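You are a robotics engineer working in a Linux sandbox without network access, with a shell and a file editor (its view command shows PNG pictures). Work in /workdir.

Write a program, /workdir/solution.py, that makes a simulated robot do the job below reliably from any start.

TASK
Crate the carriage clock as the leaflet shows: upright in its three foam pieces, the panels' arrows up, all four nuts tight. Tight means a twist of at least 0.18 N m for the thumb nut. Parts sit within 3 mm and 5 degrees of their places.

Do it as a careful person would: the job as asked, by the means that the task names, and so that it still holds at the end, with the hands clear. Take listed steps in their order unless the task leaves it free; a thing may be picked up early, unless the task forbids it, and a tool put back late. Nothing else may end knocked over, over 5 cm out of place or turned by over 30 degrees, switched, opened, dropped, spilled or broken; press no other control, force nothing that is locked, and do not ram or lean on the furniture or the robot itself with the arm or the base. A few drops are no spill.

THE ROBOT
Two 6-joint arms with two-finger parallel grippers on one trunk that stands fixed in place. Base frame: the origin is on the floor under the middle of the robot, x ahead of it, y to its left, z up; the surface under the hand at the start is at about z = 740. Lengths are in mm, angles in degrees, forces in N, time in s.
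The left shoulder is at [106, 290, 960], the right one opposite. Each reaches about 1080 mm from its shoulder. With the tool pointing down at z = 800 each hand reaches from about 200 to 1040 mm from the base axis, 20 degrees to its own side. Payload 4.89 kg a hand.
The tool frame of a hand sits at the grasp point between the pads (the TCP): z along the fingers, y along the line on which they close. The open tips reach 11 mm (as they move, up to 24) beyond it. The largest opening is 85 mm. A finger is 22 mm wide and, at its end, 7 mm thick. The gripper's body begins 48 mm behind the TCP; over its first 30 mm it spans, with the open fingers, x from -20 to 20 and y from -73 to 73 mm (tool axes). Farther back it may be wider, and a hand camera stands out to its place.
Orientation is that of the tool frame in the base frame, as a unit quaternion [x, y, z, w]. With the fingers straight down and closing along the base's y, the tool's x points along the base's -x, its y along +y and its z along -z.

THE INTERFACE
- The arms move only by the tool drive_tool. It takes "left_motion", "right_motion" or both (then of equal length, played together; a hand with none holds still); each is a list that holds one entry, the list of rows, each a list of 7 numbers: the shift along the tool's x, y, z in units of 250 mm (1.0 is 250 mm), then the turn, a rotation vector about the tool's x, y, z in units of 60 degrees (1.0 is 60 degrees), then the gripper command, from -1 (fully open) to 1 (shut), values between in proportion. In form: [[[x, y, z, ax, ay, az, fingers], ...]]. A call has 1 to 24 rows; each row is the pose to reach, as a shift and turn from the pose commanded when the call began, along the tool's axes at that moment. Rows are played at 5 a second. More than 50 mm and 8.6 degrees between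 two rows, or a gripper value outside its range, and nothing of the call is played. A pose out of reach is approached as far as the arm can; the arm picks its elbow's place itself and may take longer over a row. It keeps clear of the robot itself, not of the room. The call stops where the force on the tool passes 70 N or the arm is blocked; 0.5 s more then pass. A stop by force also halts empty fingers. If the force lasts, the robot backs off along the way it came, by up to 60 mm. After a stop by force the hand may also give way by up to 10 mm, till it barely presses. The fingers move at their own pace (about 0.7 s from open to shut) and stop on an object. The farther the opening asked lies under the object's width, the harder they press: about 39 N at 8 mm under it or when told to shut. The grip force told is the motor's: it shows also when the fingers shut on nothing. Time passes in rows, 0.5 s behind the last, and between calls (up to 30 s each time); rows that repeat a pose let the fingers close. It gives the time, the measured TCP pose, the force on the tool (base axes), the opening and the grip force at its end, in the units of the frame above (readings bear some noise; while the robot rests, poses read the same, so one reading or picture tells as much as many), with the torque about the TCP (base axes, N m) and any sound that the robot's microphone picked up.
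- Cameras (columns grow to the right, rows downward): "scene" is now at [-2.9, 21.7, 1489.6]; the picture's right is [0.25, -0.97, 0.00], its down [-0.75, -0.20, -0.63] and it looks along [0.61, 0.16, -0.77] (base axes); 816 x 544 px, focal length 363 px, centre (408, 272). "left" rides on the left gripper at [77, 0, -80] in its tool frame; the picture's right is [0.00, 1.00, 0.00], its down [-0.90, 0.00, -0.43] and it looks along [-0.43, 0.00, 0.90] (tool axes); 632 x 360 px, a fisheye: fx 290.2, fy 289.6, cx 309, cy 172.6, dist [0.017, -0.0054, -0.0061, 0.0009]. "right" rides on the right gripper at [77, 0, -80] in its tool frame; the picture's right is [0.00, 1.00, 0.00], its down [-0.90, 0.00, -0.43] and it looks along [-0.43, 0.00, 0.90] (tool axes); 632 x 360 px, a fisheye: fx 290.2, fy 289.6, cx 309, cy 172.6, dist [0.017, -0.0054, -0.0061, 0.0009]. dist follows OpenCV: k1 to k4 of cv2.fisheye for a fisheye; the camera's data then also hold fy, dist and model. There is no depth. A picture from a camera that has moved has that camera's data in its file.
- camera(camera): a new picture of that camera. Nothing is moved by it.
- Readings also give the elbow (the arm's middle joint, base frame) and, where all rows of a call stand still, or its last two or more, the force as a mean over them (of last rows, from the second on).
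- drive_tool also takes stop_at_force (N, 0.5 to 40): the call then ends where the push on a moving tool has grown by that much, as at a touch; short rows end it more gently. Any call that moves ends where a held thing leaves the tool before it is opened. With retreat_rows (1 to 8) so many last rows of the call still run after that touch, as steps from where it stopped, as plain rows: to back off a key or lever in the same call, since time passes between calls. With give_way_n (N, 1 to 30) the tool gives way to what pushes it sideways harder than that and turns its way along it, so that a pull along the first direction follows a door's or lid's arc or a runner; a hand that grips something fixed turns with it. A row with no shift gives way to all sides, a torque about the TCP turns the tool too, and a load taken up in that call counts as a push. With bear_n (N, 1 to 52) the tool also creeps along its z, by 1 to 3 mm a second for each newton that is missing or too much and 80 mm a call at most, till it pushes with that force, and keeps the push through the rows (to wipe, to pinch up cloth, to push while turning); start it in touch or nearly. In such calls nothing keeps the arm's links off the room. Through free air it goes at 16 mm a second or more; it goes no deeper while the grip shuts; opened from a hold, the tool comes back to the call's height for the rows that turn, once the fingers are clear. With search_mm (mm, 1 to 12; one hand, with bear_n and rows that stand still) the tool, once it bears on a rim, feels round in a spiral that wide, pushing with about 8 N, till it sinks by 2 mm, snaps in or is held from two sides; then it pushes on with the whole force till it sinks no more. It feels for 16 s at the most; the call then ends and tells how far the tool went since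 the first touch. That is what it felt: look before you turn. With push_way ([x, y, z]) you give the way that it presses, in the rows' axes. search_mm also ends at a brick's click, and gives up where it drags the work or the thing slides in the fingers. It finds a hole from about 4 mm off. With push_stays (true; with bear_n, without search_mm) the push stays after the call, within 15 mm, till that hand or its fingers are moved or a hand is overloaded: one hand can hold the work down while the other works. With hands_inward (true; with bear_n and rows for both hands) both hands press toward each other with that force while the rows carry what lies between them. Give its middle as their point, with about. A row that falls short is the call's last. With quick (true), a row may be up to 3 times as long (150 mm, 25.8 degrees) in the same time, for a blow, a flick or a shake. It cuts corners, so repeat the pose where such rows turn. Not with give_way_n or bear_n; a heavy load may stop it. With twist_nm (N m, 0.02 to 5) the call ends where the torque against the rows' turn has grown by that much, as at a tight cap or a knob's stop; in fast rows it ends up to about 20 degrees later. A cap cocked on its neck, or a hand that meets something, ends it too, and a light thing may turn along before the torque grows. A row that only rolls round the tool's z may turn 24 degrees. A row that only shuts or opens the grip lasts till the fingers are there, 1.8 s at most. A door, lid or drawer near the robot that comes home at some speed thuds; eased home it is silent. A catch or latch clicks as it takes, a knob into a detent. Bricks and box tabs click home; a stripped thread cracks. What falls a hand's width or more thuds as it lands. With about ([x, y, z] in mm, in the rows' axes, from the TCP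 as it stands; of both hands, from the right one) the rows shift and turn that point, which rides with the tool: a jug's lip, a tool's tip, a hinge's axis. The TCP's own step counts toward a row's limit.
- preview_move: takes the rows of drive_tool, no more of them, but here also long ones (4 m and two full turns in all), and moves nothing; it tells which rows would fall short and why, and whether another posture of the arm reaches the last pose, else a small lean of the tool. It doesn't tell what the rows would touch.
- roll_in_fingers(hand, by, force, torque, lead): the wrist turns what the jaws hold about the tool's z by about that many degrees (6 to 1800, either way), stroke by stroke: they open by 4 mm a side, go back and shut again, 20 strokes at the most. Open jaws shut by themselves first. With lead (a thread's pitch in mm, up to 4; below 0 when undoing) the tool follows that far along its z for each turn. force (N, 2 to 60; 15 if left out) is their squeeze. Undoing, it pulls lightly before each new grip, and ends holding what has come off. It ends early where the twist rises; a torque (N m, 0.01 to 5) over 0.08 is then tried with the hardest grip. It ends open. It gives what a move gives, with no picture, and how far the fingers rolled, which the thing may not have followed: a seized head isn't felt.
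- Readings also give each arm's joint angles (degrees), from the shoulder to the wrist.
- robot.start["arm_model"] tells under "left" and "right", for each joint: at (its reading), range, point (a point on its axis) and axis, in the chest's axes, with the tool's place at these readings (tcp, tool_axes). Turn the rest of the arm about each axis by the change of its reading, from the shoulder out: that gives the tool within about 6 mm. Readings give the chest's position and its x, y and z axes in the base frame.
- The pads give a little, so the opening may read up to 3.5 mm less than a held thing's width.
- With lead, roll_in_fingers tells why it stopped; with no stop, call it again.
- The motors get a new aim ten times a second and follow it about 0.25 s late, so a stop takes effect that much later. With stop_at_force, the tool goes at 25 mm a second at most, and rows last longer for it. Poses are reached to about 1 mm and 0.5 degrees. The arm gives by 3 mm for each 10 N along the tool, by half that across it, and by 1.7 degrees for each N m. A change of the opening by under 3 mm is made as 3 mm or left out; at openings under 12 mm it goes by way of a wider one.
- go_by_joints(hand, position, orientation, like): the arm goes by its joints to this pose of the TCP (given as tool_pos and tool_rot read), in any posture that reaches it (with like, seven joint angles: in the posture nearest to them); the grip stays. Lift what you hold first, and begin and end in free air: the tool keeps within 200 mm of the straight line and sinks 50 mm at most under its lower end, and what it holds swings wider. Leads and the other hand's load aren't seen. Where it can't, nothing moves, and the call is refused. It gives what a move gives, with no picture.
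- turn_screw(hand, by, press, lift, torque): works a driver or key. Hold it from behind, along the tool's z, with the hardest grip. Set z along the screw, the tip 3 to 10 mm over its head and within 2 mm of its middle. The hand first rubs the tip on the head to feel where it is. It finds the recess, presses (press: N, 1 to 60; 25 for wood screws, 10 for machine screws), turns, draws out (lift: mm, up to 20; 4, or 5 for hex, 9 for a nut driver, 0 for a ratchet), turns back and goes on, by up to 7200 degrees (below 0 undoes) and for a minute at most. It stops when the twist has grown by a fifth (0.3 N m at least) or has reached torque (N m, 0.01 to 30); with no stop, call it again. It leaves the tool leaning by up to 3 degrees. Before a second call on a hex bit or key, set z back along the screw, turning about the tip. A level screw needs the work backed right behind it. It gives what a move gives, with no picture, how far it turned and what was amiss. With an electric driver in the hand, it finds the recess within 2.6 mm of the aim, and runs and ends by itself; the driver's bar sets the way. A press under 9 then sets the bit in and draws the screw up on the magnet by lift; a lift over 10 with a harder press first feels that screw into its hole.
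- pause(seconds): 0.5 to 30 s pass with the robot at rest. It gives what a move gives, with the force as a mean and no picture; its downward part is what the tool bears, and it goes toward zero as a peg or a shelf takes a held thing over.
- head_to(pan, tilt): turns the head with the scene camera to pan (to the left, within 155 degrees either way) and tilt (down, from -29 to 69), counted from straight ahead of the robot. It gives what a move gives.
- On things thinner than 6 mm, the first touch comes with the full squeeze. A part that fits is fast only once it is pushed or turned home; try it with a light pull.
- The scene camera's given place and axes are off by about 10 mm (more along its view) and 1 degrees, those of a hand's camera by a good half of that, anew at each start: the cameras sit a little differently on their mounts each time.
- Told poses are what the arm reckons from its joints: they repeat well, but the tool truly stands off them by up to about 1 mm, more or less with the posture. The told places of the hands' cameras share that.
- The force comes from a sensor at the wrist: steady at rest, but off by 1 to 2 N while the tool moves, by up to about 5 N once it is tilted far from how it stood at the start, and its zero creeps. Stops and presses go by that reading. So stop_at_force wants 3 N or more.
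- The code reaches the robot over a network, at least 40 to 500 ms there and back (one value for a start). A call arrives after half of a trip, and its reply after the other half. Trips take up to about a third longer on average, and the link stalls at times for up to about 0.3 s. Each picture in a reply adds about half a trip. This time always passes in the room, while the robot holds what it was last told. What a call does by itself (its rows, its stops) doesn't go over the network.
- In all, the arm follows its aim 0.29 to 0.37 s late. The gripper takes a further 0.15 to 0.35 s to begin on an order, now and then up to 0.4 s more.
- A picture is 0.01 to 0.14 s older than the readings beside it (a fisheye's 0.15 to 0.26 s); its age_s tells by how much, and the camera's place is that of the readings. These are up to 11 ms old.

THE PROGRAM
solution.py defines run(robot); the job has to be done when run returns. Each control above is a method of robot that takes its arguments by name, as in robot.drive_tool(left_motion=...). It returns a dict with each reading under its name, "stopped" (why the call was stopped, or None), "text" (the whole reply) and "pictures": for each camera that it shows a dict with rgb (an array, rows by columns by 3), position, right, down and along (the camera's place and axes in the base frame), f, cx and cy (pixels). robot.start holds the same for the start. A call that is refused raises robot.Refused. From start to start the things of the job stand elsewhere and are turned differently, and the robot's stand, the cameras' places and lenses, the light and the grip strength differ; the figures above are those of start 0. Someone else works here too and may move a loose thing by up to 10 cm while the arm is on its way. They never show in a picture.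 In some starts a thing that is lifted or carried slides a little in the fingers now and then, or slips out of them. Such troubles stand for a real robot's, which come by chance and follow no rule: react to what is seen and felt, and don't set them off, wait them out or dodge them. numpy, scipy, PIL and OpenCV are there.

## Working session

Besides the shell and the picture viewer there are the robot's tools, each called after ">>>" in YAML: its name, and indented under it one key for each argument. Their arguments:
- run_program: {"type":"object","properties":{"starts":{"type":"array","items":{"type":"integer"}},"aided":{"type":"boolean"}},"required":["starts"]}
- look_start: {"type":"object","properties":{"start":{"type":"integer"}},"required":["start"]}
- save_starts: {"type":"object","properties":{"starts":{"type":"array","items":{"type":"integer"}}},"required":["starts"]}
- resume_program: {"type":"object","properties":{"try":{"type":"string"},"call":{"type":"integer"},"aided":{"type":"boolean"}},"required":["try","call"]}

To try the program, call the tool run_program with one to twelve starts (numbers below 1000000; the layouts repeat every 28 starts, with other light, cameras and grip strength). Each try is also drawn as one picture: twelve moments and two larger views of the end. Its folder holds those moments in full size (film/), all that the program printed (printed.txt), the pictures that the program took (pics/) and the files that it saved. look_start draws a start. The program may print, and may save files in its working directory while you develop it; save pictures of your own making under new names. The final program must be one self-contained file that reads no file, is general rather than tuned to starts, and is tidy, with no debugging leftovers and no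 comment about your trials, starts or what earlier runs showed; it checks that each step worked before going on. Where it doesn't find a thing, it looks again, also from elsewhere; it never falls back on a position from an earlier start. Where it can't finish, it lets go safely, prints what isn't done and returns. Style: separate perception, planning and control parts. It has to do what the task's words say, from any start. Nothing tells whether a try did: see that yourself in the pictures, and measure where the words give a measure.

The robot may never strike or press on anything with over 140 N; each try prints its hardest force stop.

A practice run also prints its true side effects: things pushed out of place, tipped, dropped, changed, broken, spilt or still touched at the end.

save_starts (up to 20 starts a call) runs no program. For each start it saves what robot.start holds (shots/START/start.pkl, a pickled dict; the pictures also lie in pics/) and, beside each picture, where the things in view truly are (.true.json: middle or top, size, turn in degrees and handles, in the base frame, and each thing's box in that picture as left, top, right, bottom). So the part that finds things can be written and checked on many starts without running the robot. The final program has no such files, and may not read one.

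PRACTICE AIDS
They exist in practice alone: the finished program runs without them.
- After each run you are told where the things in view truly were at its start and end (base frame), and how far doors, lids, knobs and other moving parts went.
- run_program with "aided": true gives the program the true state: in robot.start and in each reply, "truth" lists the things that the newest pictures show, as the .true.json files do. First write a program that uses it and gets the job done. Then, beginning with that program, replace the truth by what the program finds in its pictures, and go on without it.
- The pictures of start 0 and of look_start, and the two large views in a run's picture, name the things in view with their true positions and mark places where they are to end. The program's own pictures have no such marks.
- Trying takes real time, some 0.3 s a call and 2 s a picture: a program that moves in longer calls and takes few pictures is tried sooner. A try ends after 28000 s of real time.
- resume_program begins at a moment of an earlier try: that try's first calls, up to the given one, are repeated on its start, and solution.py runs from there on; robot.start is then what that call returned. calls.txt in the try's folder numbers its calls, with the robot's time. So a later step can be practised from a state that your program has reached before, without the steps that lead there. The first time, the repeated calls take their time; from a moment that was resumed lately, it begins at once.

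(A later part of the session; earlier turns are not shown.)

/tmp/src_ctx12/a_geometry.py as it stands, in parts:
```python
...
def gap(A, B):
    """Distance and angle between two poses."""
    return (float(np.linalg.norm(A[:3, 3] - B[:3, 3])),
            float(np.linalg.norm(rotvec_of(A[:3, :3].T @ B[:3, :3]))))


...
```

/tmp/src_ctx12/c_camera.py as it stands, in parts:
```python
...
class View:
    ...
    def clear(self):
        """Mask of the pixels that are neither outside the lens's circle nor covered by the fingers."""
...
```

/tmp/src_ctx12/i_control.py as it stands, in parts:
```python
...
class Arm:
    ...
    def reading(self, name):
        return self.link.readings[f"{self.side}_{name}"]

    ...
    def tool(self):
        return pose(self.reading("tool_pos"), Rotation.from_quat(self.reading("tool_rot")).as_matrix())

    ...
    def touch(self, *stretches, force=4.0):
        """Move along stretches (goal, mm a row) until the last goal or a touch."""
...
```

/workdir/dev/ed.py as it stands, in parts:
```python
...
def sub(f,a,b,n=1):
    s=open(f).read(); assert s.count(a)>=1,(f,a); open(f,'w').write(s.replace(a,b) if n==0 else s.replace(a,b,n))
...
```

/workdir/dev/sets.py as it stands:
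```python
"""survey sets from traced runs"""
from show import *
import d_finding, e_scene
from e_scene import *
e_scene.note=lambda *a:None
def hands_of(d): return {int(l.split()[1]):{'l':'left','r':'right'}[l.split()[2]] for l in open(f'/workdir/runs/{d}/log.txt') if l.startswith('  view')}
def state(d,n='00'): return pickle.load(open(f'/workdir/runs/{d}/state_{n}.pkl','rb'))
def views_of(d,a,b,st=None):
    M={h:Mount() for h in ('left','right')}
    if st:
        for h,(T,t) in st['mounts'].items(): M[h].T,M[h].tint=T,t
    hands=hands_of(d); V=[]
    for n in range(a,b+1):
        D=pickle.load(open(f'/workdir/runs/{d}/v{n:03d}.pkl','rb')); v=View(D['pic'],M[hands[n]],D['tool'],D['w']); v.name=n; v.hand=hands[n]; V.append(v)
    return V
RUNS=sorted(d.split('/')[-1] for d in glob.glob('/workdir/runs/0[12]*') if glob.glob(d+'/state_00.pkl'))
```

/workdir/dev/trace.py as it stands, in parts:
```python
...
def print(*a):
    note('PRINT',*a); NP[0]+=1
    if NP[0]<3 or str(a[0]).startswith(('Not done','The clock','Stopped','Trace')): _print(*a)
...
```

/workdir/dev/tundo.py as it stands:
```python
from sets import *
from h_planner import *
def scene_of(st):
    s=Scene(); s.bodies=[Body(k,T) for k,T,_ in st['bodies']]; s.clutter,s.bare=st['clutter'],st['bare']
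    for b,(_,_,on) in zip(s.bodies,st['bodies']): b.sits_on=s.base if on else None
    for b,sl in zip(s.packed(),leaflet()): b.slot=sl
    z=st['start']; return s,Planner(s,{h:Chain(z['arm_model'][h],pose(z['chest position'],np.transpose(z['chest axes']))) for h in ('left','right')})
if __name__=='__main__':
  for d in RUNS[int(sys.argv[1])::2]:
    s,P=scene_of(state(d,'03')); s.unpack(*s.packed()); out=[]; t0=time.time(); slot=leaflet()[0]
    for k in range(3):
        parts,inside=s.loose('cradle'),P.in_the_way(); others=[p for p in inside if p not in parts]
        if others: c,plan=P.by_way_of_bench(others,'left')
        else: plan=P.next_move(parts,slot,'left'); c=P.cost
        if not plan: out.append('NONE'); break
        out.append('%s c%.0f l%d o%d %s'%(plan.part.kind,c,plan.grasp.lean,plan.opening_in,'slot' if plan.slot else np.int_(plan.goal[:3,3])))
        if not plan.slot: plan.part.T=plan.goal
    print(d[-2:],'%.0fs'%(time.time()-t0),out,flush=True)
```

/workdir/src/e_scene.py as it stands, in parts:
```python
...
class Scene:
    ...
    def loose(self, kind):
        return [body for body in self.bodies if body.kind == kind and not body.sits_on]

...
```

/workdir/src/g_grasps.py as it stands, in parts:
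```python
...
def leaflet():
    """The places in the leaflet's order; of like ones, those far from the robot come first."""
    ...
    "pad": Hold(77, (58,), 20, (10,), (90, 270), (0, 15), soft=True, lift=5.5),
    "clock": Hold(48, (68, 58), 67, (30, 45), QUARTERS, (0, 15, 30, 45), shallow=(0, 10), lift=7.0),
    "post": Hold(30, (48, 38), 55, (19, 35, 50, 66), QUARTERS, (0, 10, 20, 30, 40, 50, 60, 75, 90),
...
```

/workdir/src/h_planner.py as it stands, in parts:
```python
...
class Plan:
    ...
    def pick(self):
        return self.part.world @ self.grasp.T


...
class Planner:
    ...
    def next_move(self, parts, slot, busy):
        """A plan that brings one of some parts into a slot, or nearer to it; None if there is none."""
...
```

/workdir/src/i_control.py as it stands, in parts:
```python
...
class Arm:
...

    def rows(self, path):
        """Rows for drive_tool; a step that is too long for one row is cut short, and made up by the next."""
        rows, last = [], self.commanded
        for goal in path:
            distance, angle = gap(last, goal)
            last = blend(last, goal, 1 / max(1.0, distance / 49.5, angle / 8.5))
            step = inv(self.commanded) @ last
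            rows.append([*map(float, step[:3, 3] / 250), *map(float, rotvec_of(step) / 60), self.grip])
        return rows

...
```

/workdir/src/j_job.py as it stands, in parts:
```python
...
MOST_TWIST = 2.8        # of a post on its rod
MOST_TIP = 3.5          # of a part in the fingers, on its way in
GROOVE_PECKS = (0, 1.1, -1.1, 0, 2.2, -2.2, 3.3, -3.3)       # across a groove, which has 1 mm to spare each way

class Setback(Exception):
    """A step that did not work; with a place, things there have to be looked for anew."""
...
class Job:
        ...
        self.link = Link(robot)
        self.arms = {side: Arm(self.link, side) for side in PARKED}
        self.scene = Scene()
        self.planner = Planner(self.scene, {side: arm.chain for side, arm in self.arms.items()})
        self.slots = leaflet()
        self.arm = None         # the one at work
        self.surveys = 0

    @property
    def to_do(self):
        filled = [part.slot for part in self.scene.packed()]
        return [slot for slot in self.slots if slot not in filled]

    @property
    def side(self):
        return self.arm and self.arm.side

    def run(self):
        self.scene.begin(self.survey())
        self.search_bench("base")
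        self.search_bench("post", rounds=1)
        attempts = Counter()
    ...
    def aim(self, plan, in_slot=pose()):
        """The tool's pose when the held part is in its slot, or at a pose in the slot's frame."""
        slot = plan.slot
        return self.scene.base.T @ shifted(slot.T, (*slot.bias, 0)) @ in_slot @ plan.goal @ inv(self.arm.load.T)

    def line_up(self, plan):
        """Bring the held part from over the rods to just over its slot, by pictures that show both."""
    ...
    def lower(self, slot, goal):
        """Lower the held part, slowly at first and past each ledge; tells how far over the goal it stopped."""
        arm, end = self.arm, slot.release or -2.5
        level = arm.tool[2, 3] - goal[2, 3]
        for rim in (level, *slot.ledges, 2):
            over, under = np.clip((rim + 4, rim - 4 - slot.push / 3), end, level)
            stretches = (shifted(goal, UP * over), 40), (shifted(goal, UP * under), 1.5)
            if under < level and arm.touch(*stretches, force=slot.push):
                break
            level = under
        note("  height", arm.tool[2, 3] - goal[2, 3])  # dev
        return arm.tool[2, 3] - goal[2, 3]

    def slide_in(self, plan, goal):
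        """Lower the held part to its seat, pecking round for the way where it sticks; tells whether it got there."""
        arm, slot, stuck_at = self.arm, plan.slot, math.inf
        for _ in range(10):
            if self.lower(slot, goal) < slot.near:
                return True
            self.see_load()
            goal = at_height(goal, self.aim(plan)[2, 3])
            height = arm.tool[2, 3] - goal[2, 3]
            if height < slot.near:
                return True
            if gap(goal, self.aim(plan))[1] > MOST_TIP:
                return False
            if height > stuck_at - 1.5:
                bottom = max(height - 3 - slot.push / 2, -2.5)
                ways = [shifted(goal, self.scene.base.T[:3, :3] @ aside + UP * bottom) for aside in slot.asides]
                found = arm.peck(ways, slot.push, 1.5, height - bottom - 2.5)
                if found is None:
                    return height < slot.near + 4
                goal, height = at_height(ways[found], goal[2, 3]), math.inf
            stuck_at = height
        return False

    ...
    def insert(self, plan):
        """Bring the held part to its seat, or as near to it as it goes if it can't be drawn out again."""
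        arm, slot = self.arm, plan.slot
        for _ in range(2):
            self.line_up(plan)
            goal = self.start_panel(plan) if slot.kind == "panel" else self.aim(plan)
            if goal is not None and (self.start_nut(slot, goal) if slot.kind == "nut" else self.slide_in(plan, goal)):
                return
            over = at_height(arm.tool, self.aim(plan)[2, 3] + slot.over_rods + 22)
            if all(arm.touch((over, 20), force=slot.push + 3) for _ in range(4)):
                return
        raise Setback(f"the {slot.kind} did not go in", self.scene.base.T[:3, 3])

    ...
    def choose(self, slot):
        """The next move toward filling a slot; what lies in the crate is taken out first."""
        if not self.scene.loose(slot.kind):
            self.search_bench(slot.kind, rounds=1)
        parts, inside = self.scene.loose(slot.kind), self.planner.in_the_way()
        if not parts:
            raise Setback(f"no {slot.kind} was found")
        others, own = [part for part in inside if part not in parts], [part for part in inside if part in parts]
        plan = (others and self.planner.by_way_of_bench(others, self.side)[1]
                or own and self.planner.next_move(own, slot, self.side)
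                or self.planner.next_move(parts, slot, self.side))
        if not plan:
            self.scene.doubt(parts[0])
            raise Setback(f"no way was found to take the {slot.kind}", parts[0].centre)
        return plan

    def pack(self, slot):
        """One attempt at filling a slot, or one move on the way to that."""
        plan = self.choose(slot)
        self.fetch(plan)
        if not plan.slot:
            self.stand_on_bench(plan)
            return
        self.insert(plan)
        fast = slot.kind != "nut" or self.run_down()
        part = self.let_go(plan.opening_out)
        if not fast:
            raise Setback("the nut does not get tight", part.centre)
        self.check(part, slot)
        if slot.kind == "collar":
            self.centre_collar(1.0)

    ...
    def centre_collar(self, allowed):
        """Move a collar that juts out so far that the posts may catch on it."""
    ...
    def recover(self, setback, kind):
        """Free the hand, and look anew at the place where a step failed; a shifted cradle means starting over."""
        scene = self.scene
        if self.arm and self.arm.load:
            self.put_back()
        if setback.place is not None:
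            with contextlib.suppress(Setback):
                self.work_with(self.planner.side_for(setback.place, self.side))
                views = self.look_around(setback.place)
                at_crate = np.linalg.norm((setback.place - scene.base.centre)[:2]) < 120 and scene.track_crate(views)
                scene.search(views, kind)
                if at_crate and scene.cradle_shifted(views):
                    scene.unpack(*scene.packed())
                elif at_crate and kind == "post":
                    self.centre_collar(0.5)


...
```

```bash
cd /workdir; sed -n 122,215p runs/027_start145/log.txt | cut -c1-200 | sed 's/ c\[[^]]*\]//'
```

```text
===== 2 collar call 82 t 164.6 real 435
== plan collar left slot [729 551 765] tilt 0 lean 0 heading -88 open 20 20 cost 5.81
   #83 drive l  19 t 169.9 [574.3 551.6 946.7] F[-0.9 -0.4 0.1] w 20.3 0.0   e[-0.6 0.6 1.7] a0.2 M [0.07, -0.14, -0.02]
   #84 drive l  7 t 172.0 [729.7 550.4 896.5] F[-1.3 -0.3 0.5] w 20.3 0.1   e[0.0 -0.6 -0.9] a0.2 M [0.03, -0.18, 0.0]
  view 39 l
  track collar [0.8] [-0.31 -0.77  0.25 -0.08 -0.06 -0.  ]
   #86 drive l saf=4.0 2 t 174.9 [729.2 551.3 845.0] F[-1.0 0.6 1.1] w 20.3 0.1   e[0.1 -0.2 0.3] a0.5 M [-0.08, -0.15, 0.01]
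  view 40 l
  track collar [0.8] [-0.   -0.11 -0.15 -0.01 -0.02  0.04]
   #88 drive l saf=4.0 9 t 178.0 [729.1 551.9 802.6] F[-0.6 0.1 0.9] w 20.3 0.1   e[0.1 0.4 0.1] a0.3 M [-0.01, -0.07, 0.0]
  short [ 0.41  0.1  -0.07 -0.1   0.26 -0.04]
   #89 drive l  2 t 183.9 [729.0 552.0 802.5] F[-0.6 0.1 0.8] w 43.1 0.1   e[-0.1 0.1 -0.1] a0.0 M [-0.01, -0.08, -0.01]
   #90 drive l saf=5.5 5 t 189.7 [728.9 551.8 928.3] F[-0.7 0.4 0.0] w 43.1 0.0   e[-0.1 -0.2 -0.4] a0.0 M [-0.03, -0.1, -0.02]
  view 41 l
  load collar [0.69 0.68 0.66 0.62] [-0.1  -0.13 -1.72 -0.04 -0.21  0.03]
   #92 drive l  20 t 194.7 [576.3 196.3 995.0] F[-0.9 0.2 0.0] w 43.1 0.0   e[-1.0 0.6 0.5] a0.2 M [0.01, -0.13, -0.01]
  view 42 l
  load collar [0.69 0.67 0.66 0.62 0.62 0.6  0.23 0.26 0.6 ] [ 0.02 -0.04  0.    0.01  0.09 -0.05]
  crate [np.float64(0.74)] 448 [-0.24 -0.44 -0.29 -0.02 -0.1   0.12]
  off 0.98 [  0.55  -0.4  -69.47]
   #94 drive l saf=5 3 t 198.6 [576.3 195.7 925.0] F[-0.9 -0.3 -0.1] w 43.1 0.0   e[-0.5 -0.2 -0.5] a0.3 M [0.06, -0.11, 0.0]
  view 43 l
  load collar [0.69 0.68 0.66 0.62] [ 0.01  0.04  0.03  0.04 -0.02  0.03]
  crate [np.float64(0.74)] 583 [ 0.25  0.05 -0.79 -0.03 -0.04  0.01]
  off 0.96 [ 0.59 -0.19  0.05]
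   #96 drive l saf=4.0 5 t 200.6 [576.7 195.2 919.9] F[-1.3 0.0 0.6] w 43.1 0.1   e[-0.2 -0.3 0.2] a0.2 M [0.03, -0.18, 0.0]
   #97 drive l saf=4.0 8 t 203.0 [576.8 195.1 909.5] F[-0.8 0.2 0.5] w 43.1 0.0   e[-0.1 -0.4 0.8] a0.2 M [-0.02, -0.09, 0.0]
   #98 drive l saf=4.0 7 t 205.1 [576.4 195.3 901.2] F[-0.6 0.1 0.3] w 43.1 0.0   e[-0.5 -0.2 0.5] a0.2 M [-0.01, -0.09, 0.0]
   #99 drive l saf=4.0 2 t 207.3 [576.6 195.2 868.5] F[-0.8 0.2 0.7] w 43.1 0.0   e[-0.3 -0.3 0.4] a0.2 M [-0.03, -0.1, -0.01]
  height 7.45
   #100 drive l  2 t 209.2 [576.7 195.2 868.5] F[-0.8 0.1 0.9] w 19.6 0.1   e[0.1 0.0 0.0] a0.2 M [-0.01, -0.1, -0.01]
   #101 drive l  11 t 212.1 [577.5 195.7 927.8] F[-0.6 0.2 -0.1] w 19.6 0.1   e[0.8 0.5 -0.7] a0.2 M [-0.01, -0.07, -0.02]
  view 44 l
  crate [np.float64(0.78)] 861 [-0.15  0.17 -1.07 -0.07 -0.02 -0.  ]
  track collar [0.86] [ 0.   -0.08 -0.21 -0.19  0.06 -0.02]
  seated collar 0.86 False [ 0.05  1.56 -0.   -0.    0.   -0.22]
===== 3 post call 102 t 212.1 real 535
== plan post left slot [518 -19 803] tilt 0 lean 0 heading 91 open 48 48 cost 2.33
   #103 drive l  5 t 214.6 [574.1 195.8 945.8] F[-0.9 0.0 0.3] w 48.8 0.0   e[-0.5 0.1 0.7] a0.0 M [-0.01, -0.11, -0.03]
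   #104 drive l  14 t 218.1 [545.3 83.8 952.3] F[-1.2 0.2 0.6] w 48.8 0.2   e[-0.1 -0.3 0.6] a0.3 M [-0.02, -0.16, -0.01]
   #105 drive l  14 t 221.6 [518.1 -19.9 957.5] F[-0.7 0.4 0.0] w 48.8 0.1   e[-0.1 0.0 -0.4] a0.5 M [-0.04, -0.07, 0.0]
  view 45 l
  track post [0.78] [-1.56  0.31 -0.46  0.05  0.02  0.12]
   #107 drive l saf=4.0 2 t 224.6 [518.0 -18.1 904.8] F[-0.9 0.0 0.6] w 48.8 0.1   e[-0.3 0.3 0.4] a0.4 M [0.02, -0.13, -0.01]
  view 46 l
  track post [0.81] [-0.29  0.12 -0.02  0.01  0.    0.1 ]
   #109 drive l saf=4.0 8 t 227.6 [518.7 -18.6 862.1] F[-1.0 0.2 0.4] w 48.8 0.2   e[0.3 -0.5 -0.3] a0.3 M [-0.01, -0.14, -0.01]
  short [ 0.47 -0.27  0.3   0.24  0.09 -0.16]
   #110 drive l  2 t 229.3 [518.8 -18.6 862.2] F[-1.3 -0.1 0.5] w 30.0 26.7   e[0.1 0.0 0.1] a0.2 M [0.03, -0.21, -0.01]
   #111 drive l saf=4.0 4 t 234.7 [518.5 -18.5 979.7] F[-0.6 -0.1 -0.6] w 30.0 26.5   e[-0.3 0.1 0.2] a0.5 M [0.02, -0.08, -0.03]
  view 47 l
  load post [0.71 0.83 0.82 0.78] [-0.68 -0.28  0.44 -0.57  0.09 -0.12]
   #113 drive l  5 t 236.6 [518.7 -18.8 1041.1] F[-0.6 0.1 -0.4] w 30.0 26.9   e[0.2 -0.3 0.1] a0.0 M [-0.03, -0.08, -0.01]
   #114 drive l  16 t 240.5 [573.9 264.0 1047.7] F[-1.2 -0.2 -0.1] w 30.0 27.1   e[-0.7 0.2 0.0] a0.4 M [0.05, -0.18, -0.01]
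   #115 drive l  5 t 242.2 [642.0 263.3 1047.1] F[-1.3 0.2 -0.2] w 30.0 26.9   e[-0.1 -0.5 -0.6] a0.4 M [-0.03, -0.19, -0.02]
  view 48 l
  load post [0.84 0.82 0.8  0.77] [-0.01 -0.    0.   -0.    0.   -0.  ]
  crate [np.float64(0.78)] 480 [ 0.85 -0.06 -0.38 -0.02 -0.09  0.01]
  off 0.58 [-0.1  -0.17 -9.78]
   #117 drive l saf=5 2 t 243.6 [642.2 263.5 1037.4] F[-0.6 -0.3 0.1] w 30.0 26.8   e[0.3 0.4 0.1] a0.3 M [0.05, -0.08, 0.01]
  view 49 l
  load post [0.8  0.79 0.77 0.73] [ 0.   -0.01  0.    0.    0.   -0.  ]
  crate [np.float64(0.81)] 485 [-0.55  0.13 -0.44 -0.04 -0.03 -0.  ]
  off 0.42 [-0.12  0.04 -0.1 ]
   #119 drive l saf=7 6 t 245.7 [642.2 263.2 1031.8] F[-0.4 -0.3 0.3] w 30.0 27.2   e[0.1 -0.3 0.7] a0.4 M [0.06, -0.05, -0.02]
   #120 drive l saf=7 8 t 248.0 [642.6 263.5 1020.6] F[-0.9 -0.2 0.0] w 30.0 27.0   e[0.5 -0.0 0.6] a0.3 M [0.04, -0.11, -0.01]
   #121 drive l saf=7 9 t 252.2 [642.9 264.1 963.5] F[-1.4 1.2 6.1] w 30.0 26.9   e[0.8 0.6 1.5] a0.5 M [0.02, 0.04, -0.03]
   #122 drive l saf=7 9 t 254.2 [642.0 264.1 941.0] F[0.1 0.5 3.1] w 30.0 26.6 r2 (left hand): TOUCH   M [0.02, -0.11, -0.01]
  height 60.7
  view 50 l
  load post [0.44 0.49 0.47 0.41 0.78 0.38 0.39 0.34 0.5 ] [ -2.38   0.06 -13.52   0.31   1.41  -0.02]
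   #124 drive l saf=7 6 t 255.5 [642.3 264.1 943.3] F[-0.4 1.5 7.7] w 30.0 26.5 r2 (left hand): TOUCH   M [0.09, -0.06, -0.04]
  height 76.57
  view 51 l
  load post [0.69 0.83 0.57 0.77] [-0.44 -0.02 -0.98  0.02  0.29  0.07]
   #126 drive l saf=7 9 t 257.2 [642.5 264.0 945.3] F[-1.1 0.1 0.9] w 30.0 27.1 r5 (left hand): TOUCH   M [0.05, -0.16, -0.01]
   #127 drive l saf=7 6 t 258.5 [642.8 263.4 945.7] F[0.7 0.9 1.2] w 30.0 27.3 r3 (left hand): TOUCH   M [-0.02, -0.03, -0.02]
  peck 8.9
   #128 drive l saf=7 9 t 261.3 [641.6 264.5 939.6] F[-0.5 0.3 2.6] w 30.0 26.5 r9 (left hand): TOUCH   M [0.06, -0.23, -0.03]
  peck 2.8
   #129 drive l saf=7 6 t 262.7 [641.4 264.9 940.0] F[-1.5 -0.7 6.8] w 30.0 26.9 r4 (left hand): TOUCH   M [0.14, 0.04, -0.08]
  height 74.26
  view 52 l
  load post [0.49 0.55 0.53 0.53 0.8  0.46 0.42 0.51 0.42] [-0.53 -0.14 -5.99 -0.31 -0.74  0.08]
   #131 drive l saf=7 6 t 264.4 [642.4 264.7 941.2] F[-1.6 0.0 2.9] w 30.0 26.8 r4 (left hand): TOUCH   M [0.02, -0.15, -0.04]
  height 81.47
  view 53 l
  load post [0.76 0.85 0.53 0.79] [ 0.09  0.04 -0.96  0.23 -0.01  0.1 ]
   #133 drive l saf=7 9 t 266.4 [641.8 266.0 942.2] F[-1.3 0.2 2.0] w 30.0 27.0 r6 (left hand): TOUCH   M [0.0, -0.07, -0.04]
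   #134 drive l saf=7 6 t 267.6 [642.2 266.0 942.4] F[-0.5 -0.2 1.1] w 30.0 27.3 r3 (left hand): TOUCH   M [-0.01, -0.11, -0.02]
  peck 7.7
   #135 drive l saf=7 9 t 270.4 [641.5 266.7 937.2] F[-0.8 -0.2 2.3] w 30.0 27.3 r9 (left hand): TOUCH   M [0.06, -0.09, -0.02]
  peck 2.5
   #136 drive l saf=7 6 t 272.4 [641.9 266.8 933.9] F[-0.9 0.0 4.0] w 30.0 26.2 r6 (left hand): TOUCH   M [0.06, -0.05, -0.03]
```

```bash
cd /workdir; cat dev/x_collar.py; for s in 144 149 140 143 153; do echo == $s; grep -n "overhang\|straighten\|PRINT" runs/027_start$s/log.txt; done
```

```text
# practice only: misplace the collar
import re as _re
_m=_re.search(r'start(\d+)',os.getcwd()); START=int(_m.group(1)) if _m else 0
BIAS,SKIP={140:((1.3,0),0),143:((0,1.6),1),144:((-1,1),0),145:((0,2.2),1),149:((0,-1.4),0),153:((2,0),1)}.get(START,((0,0),0))
note('INJECT',BIAS,SKIP)
_pack2=Job.pack; DONE=set()
def pack(self,slot):
    if slot.kind=='collar' and not DONE:
        slot.bias=BIAS; slot.play=(3,5); chk=self.check
        def check(part,s):
            del self.check; DONE.add(1); slot.bias=(0,0); return chk(part,s)
        self.check=check
        if SKIP:
            def skip(allowed): del self.centre_collar
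            self.centre_collar=skip
    return _pack2(self,slot)
Job.pack=pack
== 144
162:  overhang 1.39 [-0.44  1.23 -0.   -0.    0.01  0.14]
169:  straighten [ 0.29  1.17  0.   -0.01 -0.01  0.26]
178:  overhang 0.84 [-0.44 -0.12 -0.   -0.   -0.   -0.37]
389:PRINT Stopped: dev stop.
393:PRINT Not done: panel, panel, panel, panel, pad, top, bar, bar, nut, nut, nut, nut
== 149
160:  overhang 1.3 [-0.05 -1.29 -0.    0.   -0.   -0.01]
170:  straighten [ 0.12 -1.25 -0.   -0.   -0.   -0.08]
179:  overhang 1.07 [-0.28  0.57 -0.   -0.   -0.    0.45]
189:  straighten [ 0.21  0.48  0.   -0.01 -0.01  0.54]
198:  overhang 1.23 [-0.82 -0.02 -0.   -0.   -0.   -0.37]
208:  straighten [-0.83 -0.43 -0.   -0.   -0.   -0.26]
383:PRINT Stopped: dev stop.
385:PRINT Not done: panel, panel, panel, panel, pad, top, bar, bar, nut, nut, nut, nut
== 140
161:  overhang 0.52 [ 0.42  0.15 -0.    0.   -0.    0.1 ]
348:PRINT Stopped: dev stop.
350:PRINT Not done: panel, panel, panel, panel, pad, top, bar, bar, nut, nut, nut, nut
== 143
340:PRINT post: the post lies otherwise than planned
378:PRINT Stopped: dev stop.
382:PRINT Not done: panel, panel, panel, panel, pad, top, bar, bar, nut, nut, nut, nut
== 153
319:PRINT Stopped: dev stop.
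323:PRINT Not done: panel, panel, panel, panel, pad, top, bar, bar, nut, nut, nut, nut
```

```bash
cd /workdir; sed -n 150,220p runs/027_start149/log.txt | cut -c1-200 | sed 's/ c\[[^]]*\]//'; sed -n 160,180p runs/027_start144/log.txt | cut -c1-200 | sed 's/ c\[[^]]*\]//'
```

```text
   #99 drive l saf=4.0 8 t 196.6 [573.3 94.0 910.6] F[0.2 -0.6 1.1] w 42.9 0.0   e[0.3 -0.3 0.1] a0.1 M [0.1, 0.03, 0.0]
   #100 drive l saf=4.0 7 t 198.7 [573.4 94.2 902.5] F[0.1 0.0 1.3] w 42.9 0.0   e[0.4 -0.1 -0.0] a0.1 M [0.01, 0.01, -0.01]
   #101 drive l saf=4.0 2 t 200.8 [573.0 94.0 869.0] F[0.2 0.2 1.1] w 42.9 0.0   e[-0.0 -0.3 -0.8] a0.1 M [-0.03, 0.03, 0.0]
  height 6.15
   #102 drive l  2 t 202.7 [572.6 94.1 869.2] F[0.6 -0.2 1.1] w 20.4 0.1   e[-0.4 0.1 0.2] a0.3 M [0.03, 0.08, -0.01]
   #103 drive l  11 t 205.5 [572.5 94.5 929.6] F[-0.2 -0.7 0.3] w 20.4 0.1   e[-0.1 0.4 0.4] a0.0 M [0.1, -0.03, -0.02]
  view 44 l
  crate [np.float64(0.7)] 638 [-0.13  0.1  -0.01  0.02  0.   -0.02]
  track collar [0.83] [ 0.19 -0.12 -0.05 -0.18 -0.19 -0.03]
  seated collar 0.76 False [-0.05 -1.29 -0.    0.   -0.   -0.01]
  overhang 1.3 [-0.05 -1.29 -0.    0.   -0.   -0.01]
   #105 drive l  4 t 208.1 [572.4 94.2 956.5] F[0.3 -1.0 0.8] w 20.4 0.1   e[-0.1 -0.3 0.3] a0.0 M [0.15, 0.04, -0.01]
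   #106 drive l  16 t 211.9 [573.0 124.0 956.0] F[-0.3 0.2 1.2] w 20.4 0.0   e[-0.0 0.5 -0.2] a0.4 M [0.02, -0.05, 0.01]
   #107 drive l  15 t 215.7 [573.0 149.0 956.6] F[-0.8 0.1 0.1] w 20.4 0.1   e[-0.5 0.1 0.4] a0.2 M [-0.02, -0.09, 0.05]
   #108 drive l saf=5 1 t 216.6 [573.2 149.0 954.1] F[-0.2 0.7 0.9] w 20.4 0.1   e[-0.3 0.1 -0.1] a0.2 M [-0.04, 0.0, 0.02]
  view 45 l
  crate [np.float64(0.72)] 610 [-0.03  0.24  0.13 -0.   -0.08  0.06]
   #110 drive l saf=4.0 2 t 219.5 [573.3 121.8 908.2] F[-1.1 1.0 1.4] w 20.4 0.0   e[-0.6 -0.7 -0.2] a0.2 M [-0.05, -0.11, 0.08]
  view 46 l
  crate [np.float64(0.72)] 978 [-0.01 -0.17 -0.01 -0.03 -0.1  -0.03]
  straighten [ 0.12 -1.25 -0.   -0.   -0.   -0.08]
   #112 drive l saf=4.0 7 t 222.4 [573.9 101.7 872.0] F[-1.2 0.8 0.7] w 20.4 0.0   e[0.2 0.2 0.1] a0.2 M [-0.07, -0.11, 0.08]
  short [-0.12 -0.17 -0.14 -0.13 -0.1   0.06]
   #113 drive l  2 t 223.8 [573.9 101.7 872.1] F[-0.8 -0.1 0.9] w 41.1 0.1   e[0.0 0.0 0.1] a0.0 M [-0.02, -0.07, 0.03]
   #114 drive l  16 t 227.7 [575.4 101.7 872.6] F[0.0 1.1 0.2] w 41.1 0.0   e[0.4 -0.1 0.6] a0.3 M [-0.12, 0.02, 0.01]
   #115 drive l  2 t 229.6 [575.3 101.8 872.6] F[0.2 1.1 0.7] w 20.0 0.1   e[0.3 -0.0 0.6] a0.3 M [-0.1, 0.05, 0.0]
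   #116 drive l  7 t 231.6 [575.1 102.0 942.7] F[-0.5 0.6 -0.1] w 20.4 0.1   e[-0.2 0.2 0.1] a0.0 M [-0.1, -0.03, 0.02]
  view 47 l
  crate [np.float64(0.67)] 408 [ 0.18  0.16 -0.06  0.02 -0.09 -0.01]
  overhang 1.07 [-0.28  0.57 -0.   -0.   -0.    0.45]
   #118 drive l  5 t 234.3 [575.5 102.2 962.7] F[-1.2 1.3 1.1] w 20.4 0.3   e[0.4 0.2 0.6] a0.0 M [-0.1, -0.13, 0.08]
   #119 drive l  14 t 237.8 [575.2 126.8 962.5] F[-0.6 0.9 0.4] w 20.4 0.0   e[0.1 0.3 0.4] a0.4 M [-0.1, -0.06, 0.05]
   #120 drive l  14 t 241.2 [575.0 149.5 961.9] F[-1.0 0.8 1.4] w 20.4 0.1   e[-0.1 0.2 -0.2] a0.1 M [-0.01, -0.1, 0.07]
   #121 drive l saf=5 1 t 242.2 [575.1 149.5 954.3] F[-0.8 1.0 0.5] w 20.0 0.1   e[-0.1 0.2 0.2] a0.1 M [-0.1, -0.09, 0.06]
  view 48 l
  crate [np.float64(0.69)] 869 [-0.16 -0.03 -0.13  0.02 -0.17 -0.04]
   #123 drive l saf=4.0 2 t 245.1 [575.2 123.1 908.2] F[-1.0 0.4 1.3] w 20.0 0.0   e[-0.1 0.5 0.1] a0.1 M [0.03, -0.1, 0.08]
  view 49 l
  crate [np.float64(0.68)] 1599 [ 0.05 -0.16  0.04 -0.03 -0.17 -0.11]
  straighten [ 0.21  0.48  0.   -0.01 -0.01  0.54]
   #125 drive l saf=4.0 9 t 248.3 [576.4 100.5 872.2] F[-1.0 1.0 1.0] w 20.0 0.1   e[1.0 -1.0 0.2] a0.4 M [-0.06, -0.09, 0.07]
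  short [-1.01  1.01  0.33 -0.02 -0.39 -0.02]
   #126 drive l  2 t 249.8 [576.4 100.5 872.0] F[-0.9 0.6 0.9] w 40.7 0.0   e[0.0 0.0 -0.2] a0.0 M [-0.03, -0.08, 0.06]
   #127 drive l  16 t 253.6 [574.3 100.9 872.3] F[-1.1 1.4 0.4] w 40.7 0.0   e[-0.7 0.2 0.1] a0.1 M [-0.14, -0.11, 0.08]
   #128 drive l  2 t 255.5 [574.3 100.9 872.3] F[-1.2 1.7 0.5] w 19.6 0.0   e[-0.7 0.2 0.1] a0.1 M [-0.18, -0.13, 0.09]
   #129 drive l  7 t 257.5 [573.6 101.1 941.9] F[-0.4 0.4 0.6] w 19.6 0.0   e[-0.7 0.2 -0.4] a0.0 M [-0.02, -0.04, 0.03]
  view 50 l
  crate [np.float64(0.73)] 466 [ 0.03 -0.33 -0.1  -0.03 -0.03  0.43]
  overhang 1.23 [-0.82 -0.02 -0.   -0.   -0.   -0.37]
   #131 drive l  4 t 259.9 [573.5 101.3 961.8] F[-0.6 1.5 1.1] w 19.6 0.1   e[-0.1 0.2 -0.3] a0.0 M [-0.12, -0.05, 0.04]
   #132 drive l  14 t 263.4 [574.5 126.2 962.0] F[-2.0 0.9 1.0] w 19.6 0.1   e[0.4 -0.1 -0.1] a0.3 M [-0.06, -0.24, 0.14]
   #133 drive l  14 t 266.8 [573.9 150.2 962.7] F[-0.5 0.8 1.3] w 19.6 0.0   e[-0.6 0.5 0.6] a0.3 M [-0.03, -0.03, 0.04]
   #134 drive l saf=5 1 t 267.8 [574.0 150.0 954.5] F[-0.7 0.2 0.5] w 19.6 0.0   e[-0.7 0.3 0.4] a0.3 M [0.0, -0.07, 0.05]
  view 51 l
  crate [np.float64(0.72)] 669 [ 0.32  0.57  0.13  0.01 -0.12 -0.23]
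   #136 drive l saf=4.0 2 t 270.8 [574.4 123.0 908.8] F[-0.4 1.3 0.8] w 19.6 0.1   e[-0.2 -0.1 0.4] a0.0 M [-0.12, -0.01, 0.05]
  view 52 l
  crate [np.float64(0.69)] 1023 [-0.28 -0.17  0.02  0.01 -0.13  0.02]
  straighten [-0.83 -0.43 -0.   -0.   -0.   -0.26]
   #138 drive l saf=4.0 9 t 273.9 [574.6 103.0 871.8] F[-0.8 0.7 1.3] w 19.6 0.1   e[0.1 0.6 -0.2] a0.1 M [-0.01, -0.06, 0.06]
  short [-0.59 -0.08 -0.16  0.05  0.02 -0.01]
   #139 drive l  2 t 275.6 [574.5 103.0 872.0] F[-0.3 0.2 1.7] w 40.3 0.2   e[-0.1 0.0 0.2] a0.0 M [-0.01, -0.04, 0.04]
   #140 drive l  16 t 279.4 [574.4 101.9 872.0] F[-0.9 1.0 0.8] w 40.3 0.2   e[-0.5 -0.3 0.2] a0.2 M [-0.05, -0.08, 0.08]
   #141 drive l  2 t 281.3 [574.4 102.0 871.2] F[-0.7 1.0 1.0] w 20.0 0.0   e[-0.5 -0.2 -0.6] a0.1 M [-0.06, -0.06, 0.06]
   #142 drive l  7 t 283.4 [574.2 101.4 940.9] F[-0.3 0.6 -0.1] w 20.4 0.1   e[-0.2 -0.6 -0.3] a0.0 M [-0.1, 0.0, 0.02]
  view 53 l
  crate [np.float64(0.72)] 436 [-0.25  0.33  0.19  0.01 -0.02 -0.05]
===== 3 post call 143 t 283.4 real 661
== plan post left slot [403 -52 795] tilt 0 lean 0 heading -26 open 48 48 cost 2.21
   #144 drive l  4 t 285.5 [574.2 101.3 954.9] F[-1.0 1.0 0.4] w 48.5 0.0   e[0.0 -0.1 0.1] a0.1 M [-0.12, -0.1, 0.06]
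   #145 drive l  12 t 288.7 [481.0 17.9 955.2] F[0.0 0.4 0.8] w 48.1 0.1   e[-0.2 0.3 0.4] a0.2 M [-0.03, 0.01, -0.01]
  track collar [0.86] [-0.25 -0.02 -0.03 -0.09  0.37  0.03]
  seated collar 0.85 False [-0.44  1.23 -0.   -0.    0.01  0.14]
  overhang 1.39 [-0.44  1.23 -0.   -0.    0.01  0.14]
   #105 drive l  13 t 210.3 [570.8 258.5 955.0] F[-0.4 -0.5 -0.1] w 20.0 0.0   e[0.2 -0.2 1.0] a0.3 M [0.07, -0.09, 0.02]
  view 46 l
  crate [np.float64(0.79)] 884 [-0.34 -0.6   0.43 -0.21 -0.19 -0.01]
   #107 drive l saf=4.0 2 t 213.3 [570.6 232.4 908.1] F[0.1 0.0 0.5] w 20.0 0.1   e[-0.6 -0.0 -0.6] a0.3 M [0.09, -0.04, 0.01]
  view 47 l
  crate [np.float64(0.73)] 1630 [-0.01  0.33 -0.08 -0.16 -0.17 -0.08]
  straighten [ 0.29  1.17  0.   -0.01 -0.01  0.26]
   #109 drive l saf=4.0 9 t 216.5 [571.4 211.4 872.0] F[-0.5 -0.2 0.4] w 20.0 0.1   e[-0.3 0.2 0.1] a0.5 M [0.09, -0.09, 0.03]
  short [ 0.1  -0.33 -0.23  0.25 -0.33 -0.23]
   #110 drive l  2 t 218.0 [571.4 211.3 871.9] F[-0.4 -0.3 0.0] w 40.7 0.1   e[0.0 -0.1 -0.1] a0.5 M [0.1, -0.09, 0.03]
   #111 drive l  16 t 221.9 [570.6 211.4 872.5] F[0.1 -0.6 0.3] w 40.7 0.1   e[0.0 -0.3 0.5] a0.6 M [0.12, 0.0, 0.01]
   #112 drive l  2 t 223.8 [570.9 211.6 871.9] F[-0.4 -0.5 0.7] w 20.0 0.1   e[0.3 -0.1 -0.1] a0.2 M [0.15, -0.1, 0.04]
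   #113 drive l  7 t 225.9 [571.0 210.7 941.9] F[-0.4 -1.1 0.0] w 20.0 0.1   e[0.1 -0.9 0.0] a0.4 M [0.18, -0.09, 0.04]
  view 48 l
  crate [np.float64(0.76)] 492 [-0.13  0.7  -0.19 -0.03  0.01 -0.06]
  overhang 0.84 [-0.44 -0.12 -0.   -0.   -0.   -0.37]
===== 3 post call 114 t 225.9 real 555
== plan post left slot [449  74 795] tilt 0 lean 0 heading -6 open 48 48 cost 2.19
```

```bash
cd /workdir; cat > /tmp/t2.py <<'EOF'
import glob,re
import numpy as np
for f in sorted(glob.glob('/workdir/runs/02[1-7]*/log.txt')):
    L=open(f).read().split('\n'); head=None; seq=[]
    def flush():
        if sum(s.startswith('h') for s in seq)>1 or any(s.startswith('P:') for s in seq) and any(s.startswith('h') for s in seq):
            print(f.split('/')[-2],head,' '.join(seq)[:260])
    for l in L:
        if l.startswith('====='):
            flush(); head=' '.join(l.split()[1:3]); seq=[]
        elif l.startswith('  height'): seq.append('h%.0f'%float(l.split()[1]))
        elif l.startswith('  peck') and any(s.startswith('h') for s in seq): seq.append('p')
        elif l.startswith('  load') and any(s.startswith('h') for s in seq):
            v=np.array(re.findall(r'\[([^\]]*)\]',l)[-1].split(),float)
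            if abs(v[2])>2: seq.append('(dz%.0f)'%v[2])
        elif l.startswith('PRINT'): seq.append('P:'+l[6:50])
    flush()
EOF
python3 /tmp/t2.py | grep -v " nut " | tail -80
```

```text
022_start82 2 collar h44 h7
022_start83 13 bar P:bar: the bar left the fingers h-0
022_start86 11 pad h12 h10 h8 h7 (dz-8) p p p p p p p p p p p p (dz5) h14 h3
023_start101 1 clock h-0 P:clock: the clock does not sit right
023_start101 1 clock h21 h20 p p p h-1 P:clock: the clock does not sit right
023_start101 2 collar h7 P:Stopped: dev stop. P:Not done: post, post, post, post, panel, pan
023_start106 0 cradle h-0 P:cradle: the cradle does not sit right
023_start106 1 clock h6 h6 p p p p p p p p p p p p
023_start106 2 collar h45 h44 p p p p p p p p p p h8 P:collar: the collar does not sit right
023_start106 2 collar h43 h7 P:Stopped: dev stop. P:Not done: post, post, post, post, panel, pan
023_start107 2 collar h7 P:Stopped: dev stop. P:Not done: post, post, post, post, panel, pan
023_start108 1 clock h19 h19 p p p p p p p p h-2
023_start108 2 collar h43 h42 p h7 P:collar: the collar does not sit right
023_start108 2 collar h7 P:Stopped: dev stop. P:Not done: post, post, post, post, panel, pan
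023_start111 2 collar h7 P:Stopped: dev stop. P:Not done: post, post, post, post, panel, pan
023_start96 1 clock h-0 P:clock: the clock does not sit right
023_start96 1 clock h18 h16 p p p p p p p p p p p p h14 h14 p p p p p p p p p p p p P:clock: the clock did not go in
023_start96 1 clock h21 h9 h11 (dz12) P:clock: the clock does not sit right
023_start96 1 clock h20 h20 p p p p p p p p p p p p (dz-2) h21 h21 p h12 h13 (dz13) p p p p p p p p p p p p P:clock: the clock did not go in
023_start96 1 clock h21 h21 p p p p p p p p p p p p h21 h21 p p p p p p p p p p p p P:clock: the clock did not go in
023_start96 1 clock h22 h22 p p p p p p p p p p p p h21 h21 p p p p p p p p p p p p P:clock: the clock did not go in
026_start113 8 panel h6 h6 (dz5)
026_start113 14 bar h30 h29 p p p h0
026_start115 4 post h82 h64 h64 p p h56 h43 h43 (dz3) p p p p p p p p p p h35 h36 p p p h25 h28 P:post: the post left the fingers
026_start115 4 post h147 h147 p p p p p p p p p p p p h67 h58 h58 p h40 h40 p p h39 h31 h30 (dz-6) P:post: the post left the fingers
026_start115 4 post h147 h147 p p p p p p p p p p p p h82 h82 (dz-2) p h76 h67 h64 h64 p p p h55 h41 (dz-12) h68 h68 p p p p p h61 h54 h52 h53 p p p p p p p p h49 h50 (dz-6) P:post: the post left the fingers
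026_start118 14 bar h31 h31 p p h1
026_start119 11 pad h14 h2
026_start120 2 collar h43 h7
026_start122 6 post h8 h-0
026_start124 1 clock h19 h18 p p p p p p p p p p p p h17 h17 p p p p p p p p p p p h1
026_start124 2 collar h43 h7
026_start129 9 panel h4 h4 (dz3)
026_start129 11 pad h13 h12 h10 h9 (dz-2) p p p p p p p p p p p p h14 h13 P:pad: the pad left the fingers
026_start129 11 pad h13 h12 p p h11 h11 p p p p h2
026_start135 10 panel h86 h85 p p p p p p p p p p p p p p h87 h87 p p p p p p p p p p p p P:panel: the panel did not go in
026_start136 1 clock h-1 P:clock: the clock does not sit right
026_start139 3 post h3 h3 (dz3)
027_start140 2 collar h43 h7
027_start140 6 post h-0 P:Stopped: dev stop. P:Not done: panel, panel, panel, panel, pad, t
027_start143 6 post h-0 P:Stopped: dev stop. P:Not done: panel, panel, panel, panel, pad, t
027_start144 2 collar h43 h7
027_start144 6 post h-0 P:Stopped: dev stop. P:Not done: panel, panel, panel, panel, pad, t
027_start145 3 post h61 (dz-14) h77 p p h74 (dz-6) h81 p p h75 (dz-5) h78 p p h77 (dz-5) h82 p p h78 (dz-3) h77 h80 h82 p p h79 h82 p p h79 h82 p p p h80 h82 p h79 h80 p p p P:post: the post did not go in
027_start149 6 post h0 P:Stopped: dev stop. P:Not done: panel, panel, panel, panel, pad, t
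027_start153 2 collar h42 h8
027_start153 6 post h-0 P:Stopped: dev stop. P:Not done: panel, panel, panel, panel, pad, t
```

```bash
cd /workdir; grep -n "=====\|PRINT\|seated\|twists\|== plan" runs/026_start135/log.txt | tail -32 | cut -c1-170; awk '/===== 10 panel/{c++} c==1' runs/026_start135/log.txt | sed 's/ c\[[^]]*\]//' | cut -c1-170 | head -75
```

```text
276:===== 5 post call 173 t 369.5 real 994
277:== plan post left bench [540. 320. 795.] [393  77 756] tilt 90 lean -50 heading -86 open 48 48 cost 11.66
303:===== 5 post call 192 t 425.6 real 1137
304:== plan post left slot [540 320 795] tilt 0 lean 0 heading 30 open 48 48 cost 2.16
310:PRINT post: the post lies otherwise than planned
311:===== 5 post call 195 t 432.2 real 1149
312:== plan post left slot [542 319 794] tilt 0 lean 0 heading 30 open 48 48 cost 0.51
344:  seated post 0.82 False [ 0.04 -0.46 -0.    0.    0.   -0.09]
345:===== 6 post call 213 t 470.3 real 1253
346:== plan post right bench [ 560. -460.  795.] [ 540 -151  761] tilt 90 lean -60 heading 5 open 48 48 cost 14.42
375:===== 6 post call 234 t 524.9 real 1378
376:== plan post right slot [ 560 -460  795] tilt 0 lean 0 heading 30 open 48 48 cost 3.05
408:  seated post 0.77 False [ 0.32  0.32  0.    0.   -0.   -0.24]
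409:===== 7 panel call 252 t 569.4 real 1500
410:== plan panel right slot [ 474 -259  801] tilt 0 lean 0 heading 88 open 22 22 cost 8.13
455:  seated panel 0.79 False [ 0.72  0.72 -0.   -0.    0.    0.13]
456:===== 8 panel call 278 t 629.8 real 1659
457:== plan panel right slot [ 434 -257  801] tilt 0 lean 0 heading 88 open 22 22 cost 8.2
494:  seated panel 0.78 False [-0.08 -1.49 -0.    0.    0.   -0.19]
495:===== 9 panel call 299 t 683.2 real 1810
496:== plan panel right slot [ 554 -266  800] tilt 10 lean 0 heading 89 open 22 22 cost 6.09
503:PRINT panel: the panel lies otherwise than planned
504:===== 9 panel call 303 t 692.2 real 1827
505:== plan panel right slot [ 514 -261  802] tilt 1 lean 0 heading 88 open 22 22 cost 6.19
542:  seated panel 0.89 False [ 0.2  -0.3  -0.    0.    0.   -0.04]
543:===== 10 panel call 324 t 743.4 real 1970
544:== plan panel right slot [ 556 -258  805] tilt 15 lean 0 heading 89 open 22 22 cost 9.18
551:PRINT panel: the panel lies otherwise than planned
552:===== 10 panel call 328 t 752.4 real 1987
553:== plan panel right slot [ 554 -267  782] tilt 18 lean 0 heading 89 open 22 22 cost 9.63
673:PRINT panel: the panel did not go in
694:===== 10 panel call 414 t 928.6 real 5875
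===== 10 panel call 324 t 743.4 real 1970
== plan panel right slot [ 556 -258  805] tilt 15 lean 0 heading 89 open 22 22 cost 9.18
   #325 drive r  18 t 748.7 [523.4 -226.2 955.2] F[0.8 0.2 -0.4] w 22.0 0.1   e[-1.2 -0.1 -0.1] a0.3 M [-0.02, 0.12, -0.05]
   #326 drive r  5 t 750.4 [580.5 -226.2 955.2] F[0.3 0.5 0.2] w 22.0 0.0   e[0.4 -0.1 -0.1] a0.3 M [-0.05, 0.03, -0.02]
  view 116 r
  track panel [0.47, 0.62, 0.74] [  7.93   4.11 -23.95   2.45  -4.37  -0.15]
   #328 drive r  4 t 752.4 [581.4 -224.9 959.9] F[0.8 0.5 -0.3] w 22.0 0.0   e[0.2 0.3 -0.1] a0.0 M [-0.06, 0.1, -0.05]
SETBACK fetch the panel lies otherwise than planned
PRINT panel: the panel lies otherwise than planned
```

```bash
cd /workdir; cp -r src /tmp/src_ctx13; cat dev/ed.py; cat > /tmp/e1.py <<'EOF'
from ed import *
sub(G,'QUARTERS, (0, 15, 30, 45), shallow=(0, 10), lift=7.0)','QUARTERS, (0, 15, 30, 45, 60, 90), shallow=(0, 10), lift=7.0)')
sub(I,'''    def rows(self, path):''','''    @property
    def push(self):
        """How hard the tool bears down, but for the sensor's offset."""
        return float(self.reading("force")[2])

    def rows(self, path):''')
sub(J,'''        level = arm.tool[2, 3] - goal[2, 3]
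        for rim''','''        level, borne = arm.tool[2, 3] - goal[2, 3], arm.push + 0.7 * slot.push
        for rim''')
sub(J,'''            if under < level and arm.touch(*stretches, force=slot.push):''','''            if under < level and (arm.touch(*stretches, force=slot.push) or arm.push > borne):''')
sub(J,'''        arm, slot, stuck_at = self.arm, plan.slot, math.inf
''','''        arm, slot, stuck_at, lowest = self.arm, plan.slot, math.inf, goal[2, 3] - MOST_SLIP
''')
sub(J,'''            if gap(goal, self.aim(plan))[1] > MOST_TIP:''','''            if goal[2, 3] < lowest or gap(goal, self.aim(plan))[1] > MOST_TIP:''')
sub(J,'''MOST_TIP = 3.5          # of a part in the fingers, on its way in
''','''MOST_SLIP, MOST_TIP = 5.0, 3.5       # of a part in the fingers, on its way in
''')
sub(J,'''        for _ in range(2):
            self.line_up(plan)''','''        for _ in range(1 if slot.kind == "post" else 2):
            self.line_up(plan)''')
sub(J,'self.centre_collar(1.0)','self.centre_collar(1.25)')
sub(J,'self.centre_collar(0.5)','self.centre_collar(0.8)')
sub(J,'''        if not parts:
            raise Setback(f"no {slot.kind} was found")''','''        if not parts:
            self.scene.doubted.clear()
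            raise Setback(f"no {slot.kind} was found")''')
EOF
dev/py /tmp/e1.py
cat > /tmp/t1.py <<'EOF'
from tundo import *
s,P=scene_of(state('027_start145','01_298'))
slot=leaflet()[1]
for k in range(4):
    t0=time.time(); plan=P.next_move(s.loose('clock'),slot,'left')
    if not plan: print('NONE'); break
    print('%s c%.0f l%d o%d %s %s'%(plan.side,P.cost,plan.grasp.lean,plan.opening_in,'slot' if plan.slot else np.int_(plan.goal[:3,3]),np.round(plan.goal[:3,2],2)),'%.1fs'%(time.time()-t0), np.round(plan.pick[:3,2],2))
    if plan.slot: break
    plan.part.T=plan.goal
EOF
dev/py /tmp/t1.py
```

```text
import re
def sub(f,a,b,n=1):
    s=open(f).read(); assert s.count(a)>=1,(f,a); open(f,'w').write(s.replace(a,b) if n==0 else s.replace(a,b,n))
def between(f,a,b,new):
    s=open(f).read(); i=s.index(a); j=s.index(b,i) if b else len(s); open(f,'w').write(s[:i]+new+s[j:])
D,E,G,H,I,J=['/workdir/src/'+n for n in ('d_finding.py','e_scene.py','g_grasps.py','h_planner.py','i_control.py','j_job.py')]
left c18 l-90 o68 [387 418 763] [ 0.87 -0.5   0.  ] 0.9s [-0.01  0.01 -1.  ]
left c14 l60 o68 [420 400 740] [0. 0. 1.] 1.7s [-0.43  0.25 -0.87]
left c3 l0 o68 slot [0. 0. 1.] 0.0s [ 0.  0. -1.]
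```

```bash
cd /workdir; for d in runs/019* runs/021* runs/022* runs/026* runs/027*; do n=$(grep -c "=====" $d/log.txt); echo "$(basename $d) slots=$n $(grep PRINT $d/log.txt | grep -v 'Not done\|dev stop\|otherwise' | sed 's/PRINT [a-z]*: //; s/the //g' | sort | uniq -c | awk '{$1=$1};1' | tr '\n' ';' | cut -c1-200)"; done
```

```text
019_start56 slots=19 1 PRINT The clock is crated.;1 fingers did not get to cradle;
019_start57 slots=19 1 PRINT The clock is crated.;1 bar left fingers;1 fingers did not get to pad;
019_start58 slots=11 1 PRINT Stopped: panel could not be put in.;1 clock is not where it was;9 panel did not go in;1 something is in panel's way;
019_start59 slots=9 1 PRINT Stopped: panel could not be put in.;1 no way was found to take panel;8 panel did not go in;1 panel is not where it was;
019_start60 slots=19 1 PRINT The clock is crated.;
019_start61 slots=19 1 PRINT The clock is crated.;
019_start63 slots=10 1 PRINT Stopped: panel could not be put in.;8 panel did not go in;
019_start64 slots=10 1 PRINT Stopped: panel could not be put in.;8 panel did not go in;
019_start65 slots=19 1 PRINT The clock is crated.;1 fingers did not get to bar;
019_start66 slots=11 1 PRINT Stopped: panel could not be put in.;10 panel did not go in;
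019_start69 slots=19 1 PRINT The clock is crated.;1 fingers did not close on cradle;
019_start70 slots=19 1 PRINT The clock is crated.;1 fingers did not get to cradle;
021_start67 slots= 
021_start71 slots= 
021_start72 slots= 
021_start74 slots= 
021_start75 slots= 
021_start76 slots= 
021_start77 slots= 
021_start79 slots= 
021_start81 slots= 
021_start82 slots= 
021_start83 slots= 
021_start86 slots= 
022_start74 slots=19 1 PRINT The clock is crated.;
022_start79 slots=7 1 PRINT Stopped: post could not be put in.;10 no way was found to take post;
022_start82 slots=19 1 PRINT The clock is crated.;
022_start83 slots=19 1 PRINT The clock is crated.;1 bar left fingers;
022_start86 slots=19 1 PRINT The clock is crated.;
026_start113 slots=20 1 fingers did not get to bar;1 panel left fingers;
026_start115 slots=8 3 post left fingers;
026_start118 slots=17 
026_start119 slots=19 1 cradle is not where it was;
026_start120 slots=19 1 fingers did not get to bar;
026_start122 slots=19 
026_start124 slots=15 1 fingers did not close on top;
026_start129 slots=14 1 pad left fingers;
026_start134 slots=17 
026_start135 slots=19 1 cradle is not where it was;1 panel did not go in;1 post left fingers;
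026_start136 slots=23 1 PRINT The clock is crated.;1 clock does not sit right;1 clock is not where it was;
026_start139 slots=18 1 nut is not where it was;
027_start140 slots=8 
027_start143 slots=10 
027_start144 slots=9 
027_start145 slots=18 1 PRINT Stopped: clock could not be put in.;1 clock left fingers;7 no clock was found;3 no way was found to take clock;1 post did not go in;
027_start149 slots=7 
027_start153 slots=7 grep: runs/021_start67/log.txt: No such file or directory
grep: runs/021_start67/log.txt: No such file or directory
grep: runs/021_start71/log.txt: No such file or directory
grep: runs/021_start71/log.txt: No such file or directory
grep: runs/021_start72/log.txt: No such file or directory
grep: runs/021_start72/log.txt: No such file or directory
grep: runs/021_start74/log.txt: No such file or directory
grep: runs/021_start74/log.txt: No such file or directory
grep: runs/021_start75/log.txt: No such file or directory
grep: runs/021_start75/log.txt: No such file or directory
grep: runs/021_start76/log.txt: No such file or directory
grep: runs/021_start76/log.txt: No such file or directory
grep: runs/021_start77/log.txt: No such file or directory
grep: runs/021_start77/log.txt: No such file or directory
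grep: runs/021_start79/log.txt: No such file or directory
grep: runs/021_start79/log.txt: No such file or directory
grep: runs/021_start81/log.txt: No such file or directory
grep: runs/021_start81/log.txt: No such file or directory
grep: runs/021_start82/log.txt: No such file or directory
grep: runs/021_start82/log.txt: No such file or directory
grep: runs/021_start83/log.txt: No such file or directory
grep: runs/021_start83/log.txt: No such file or directory
grep: runs/021_start86/log.txt: No such file or directory
grep: runs/021_start86/log.txt: No such file or directory
```

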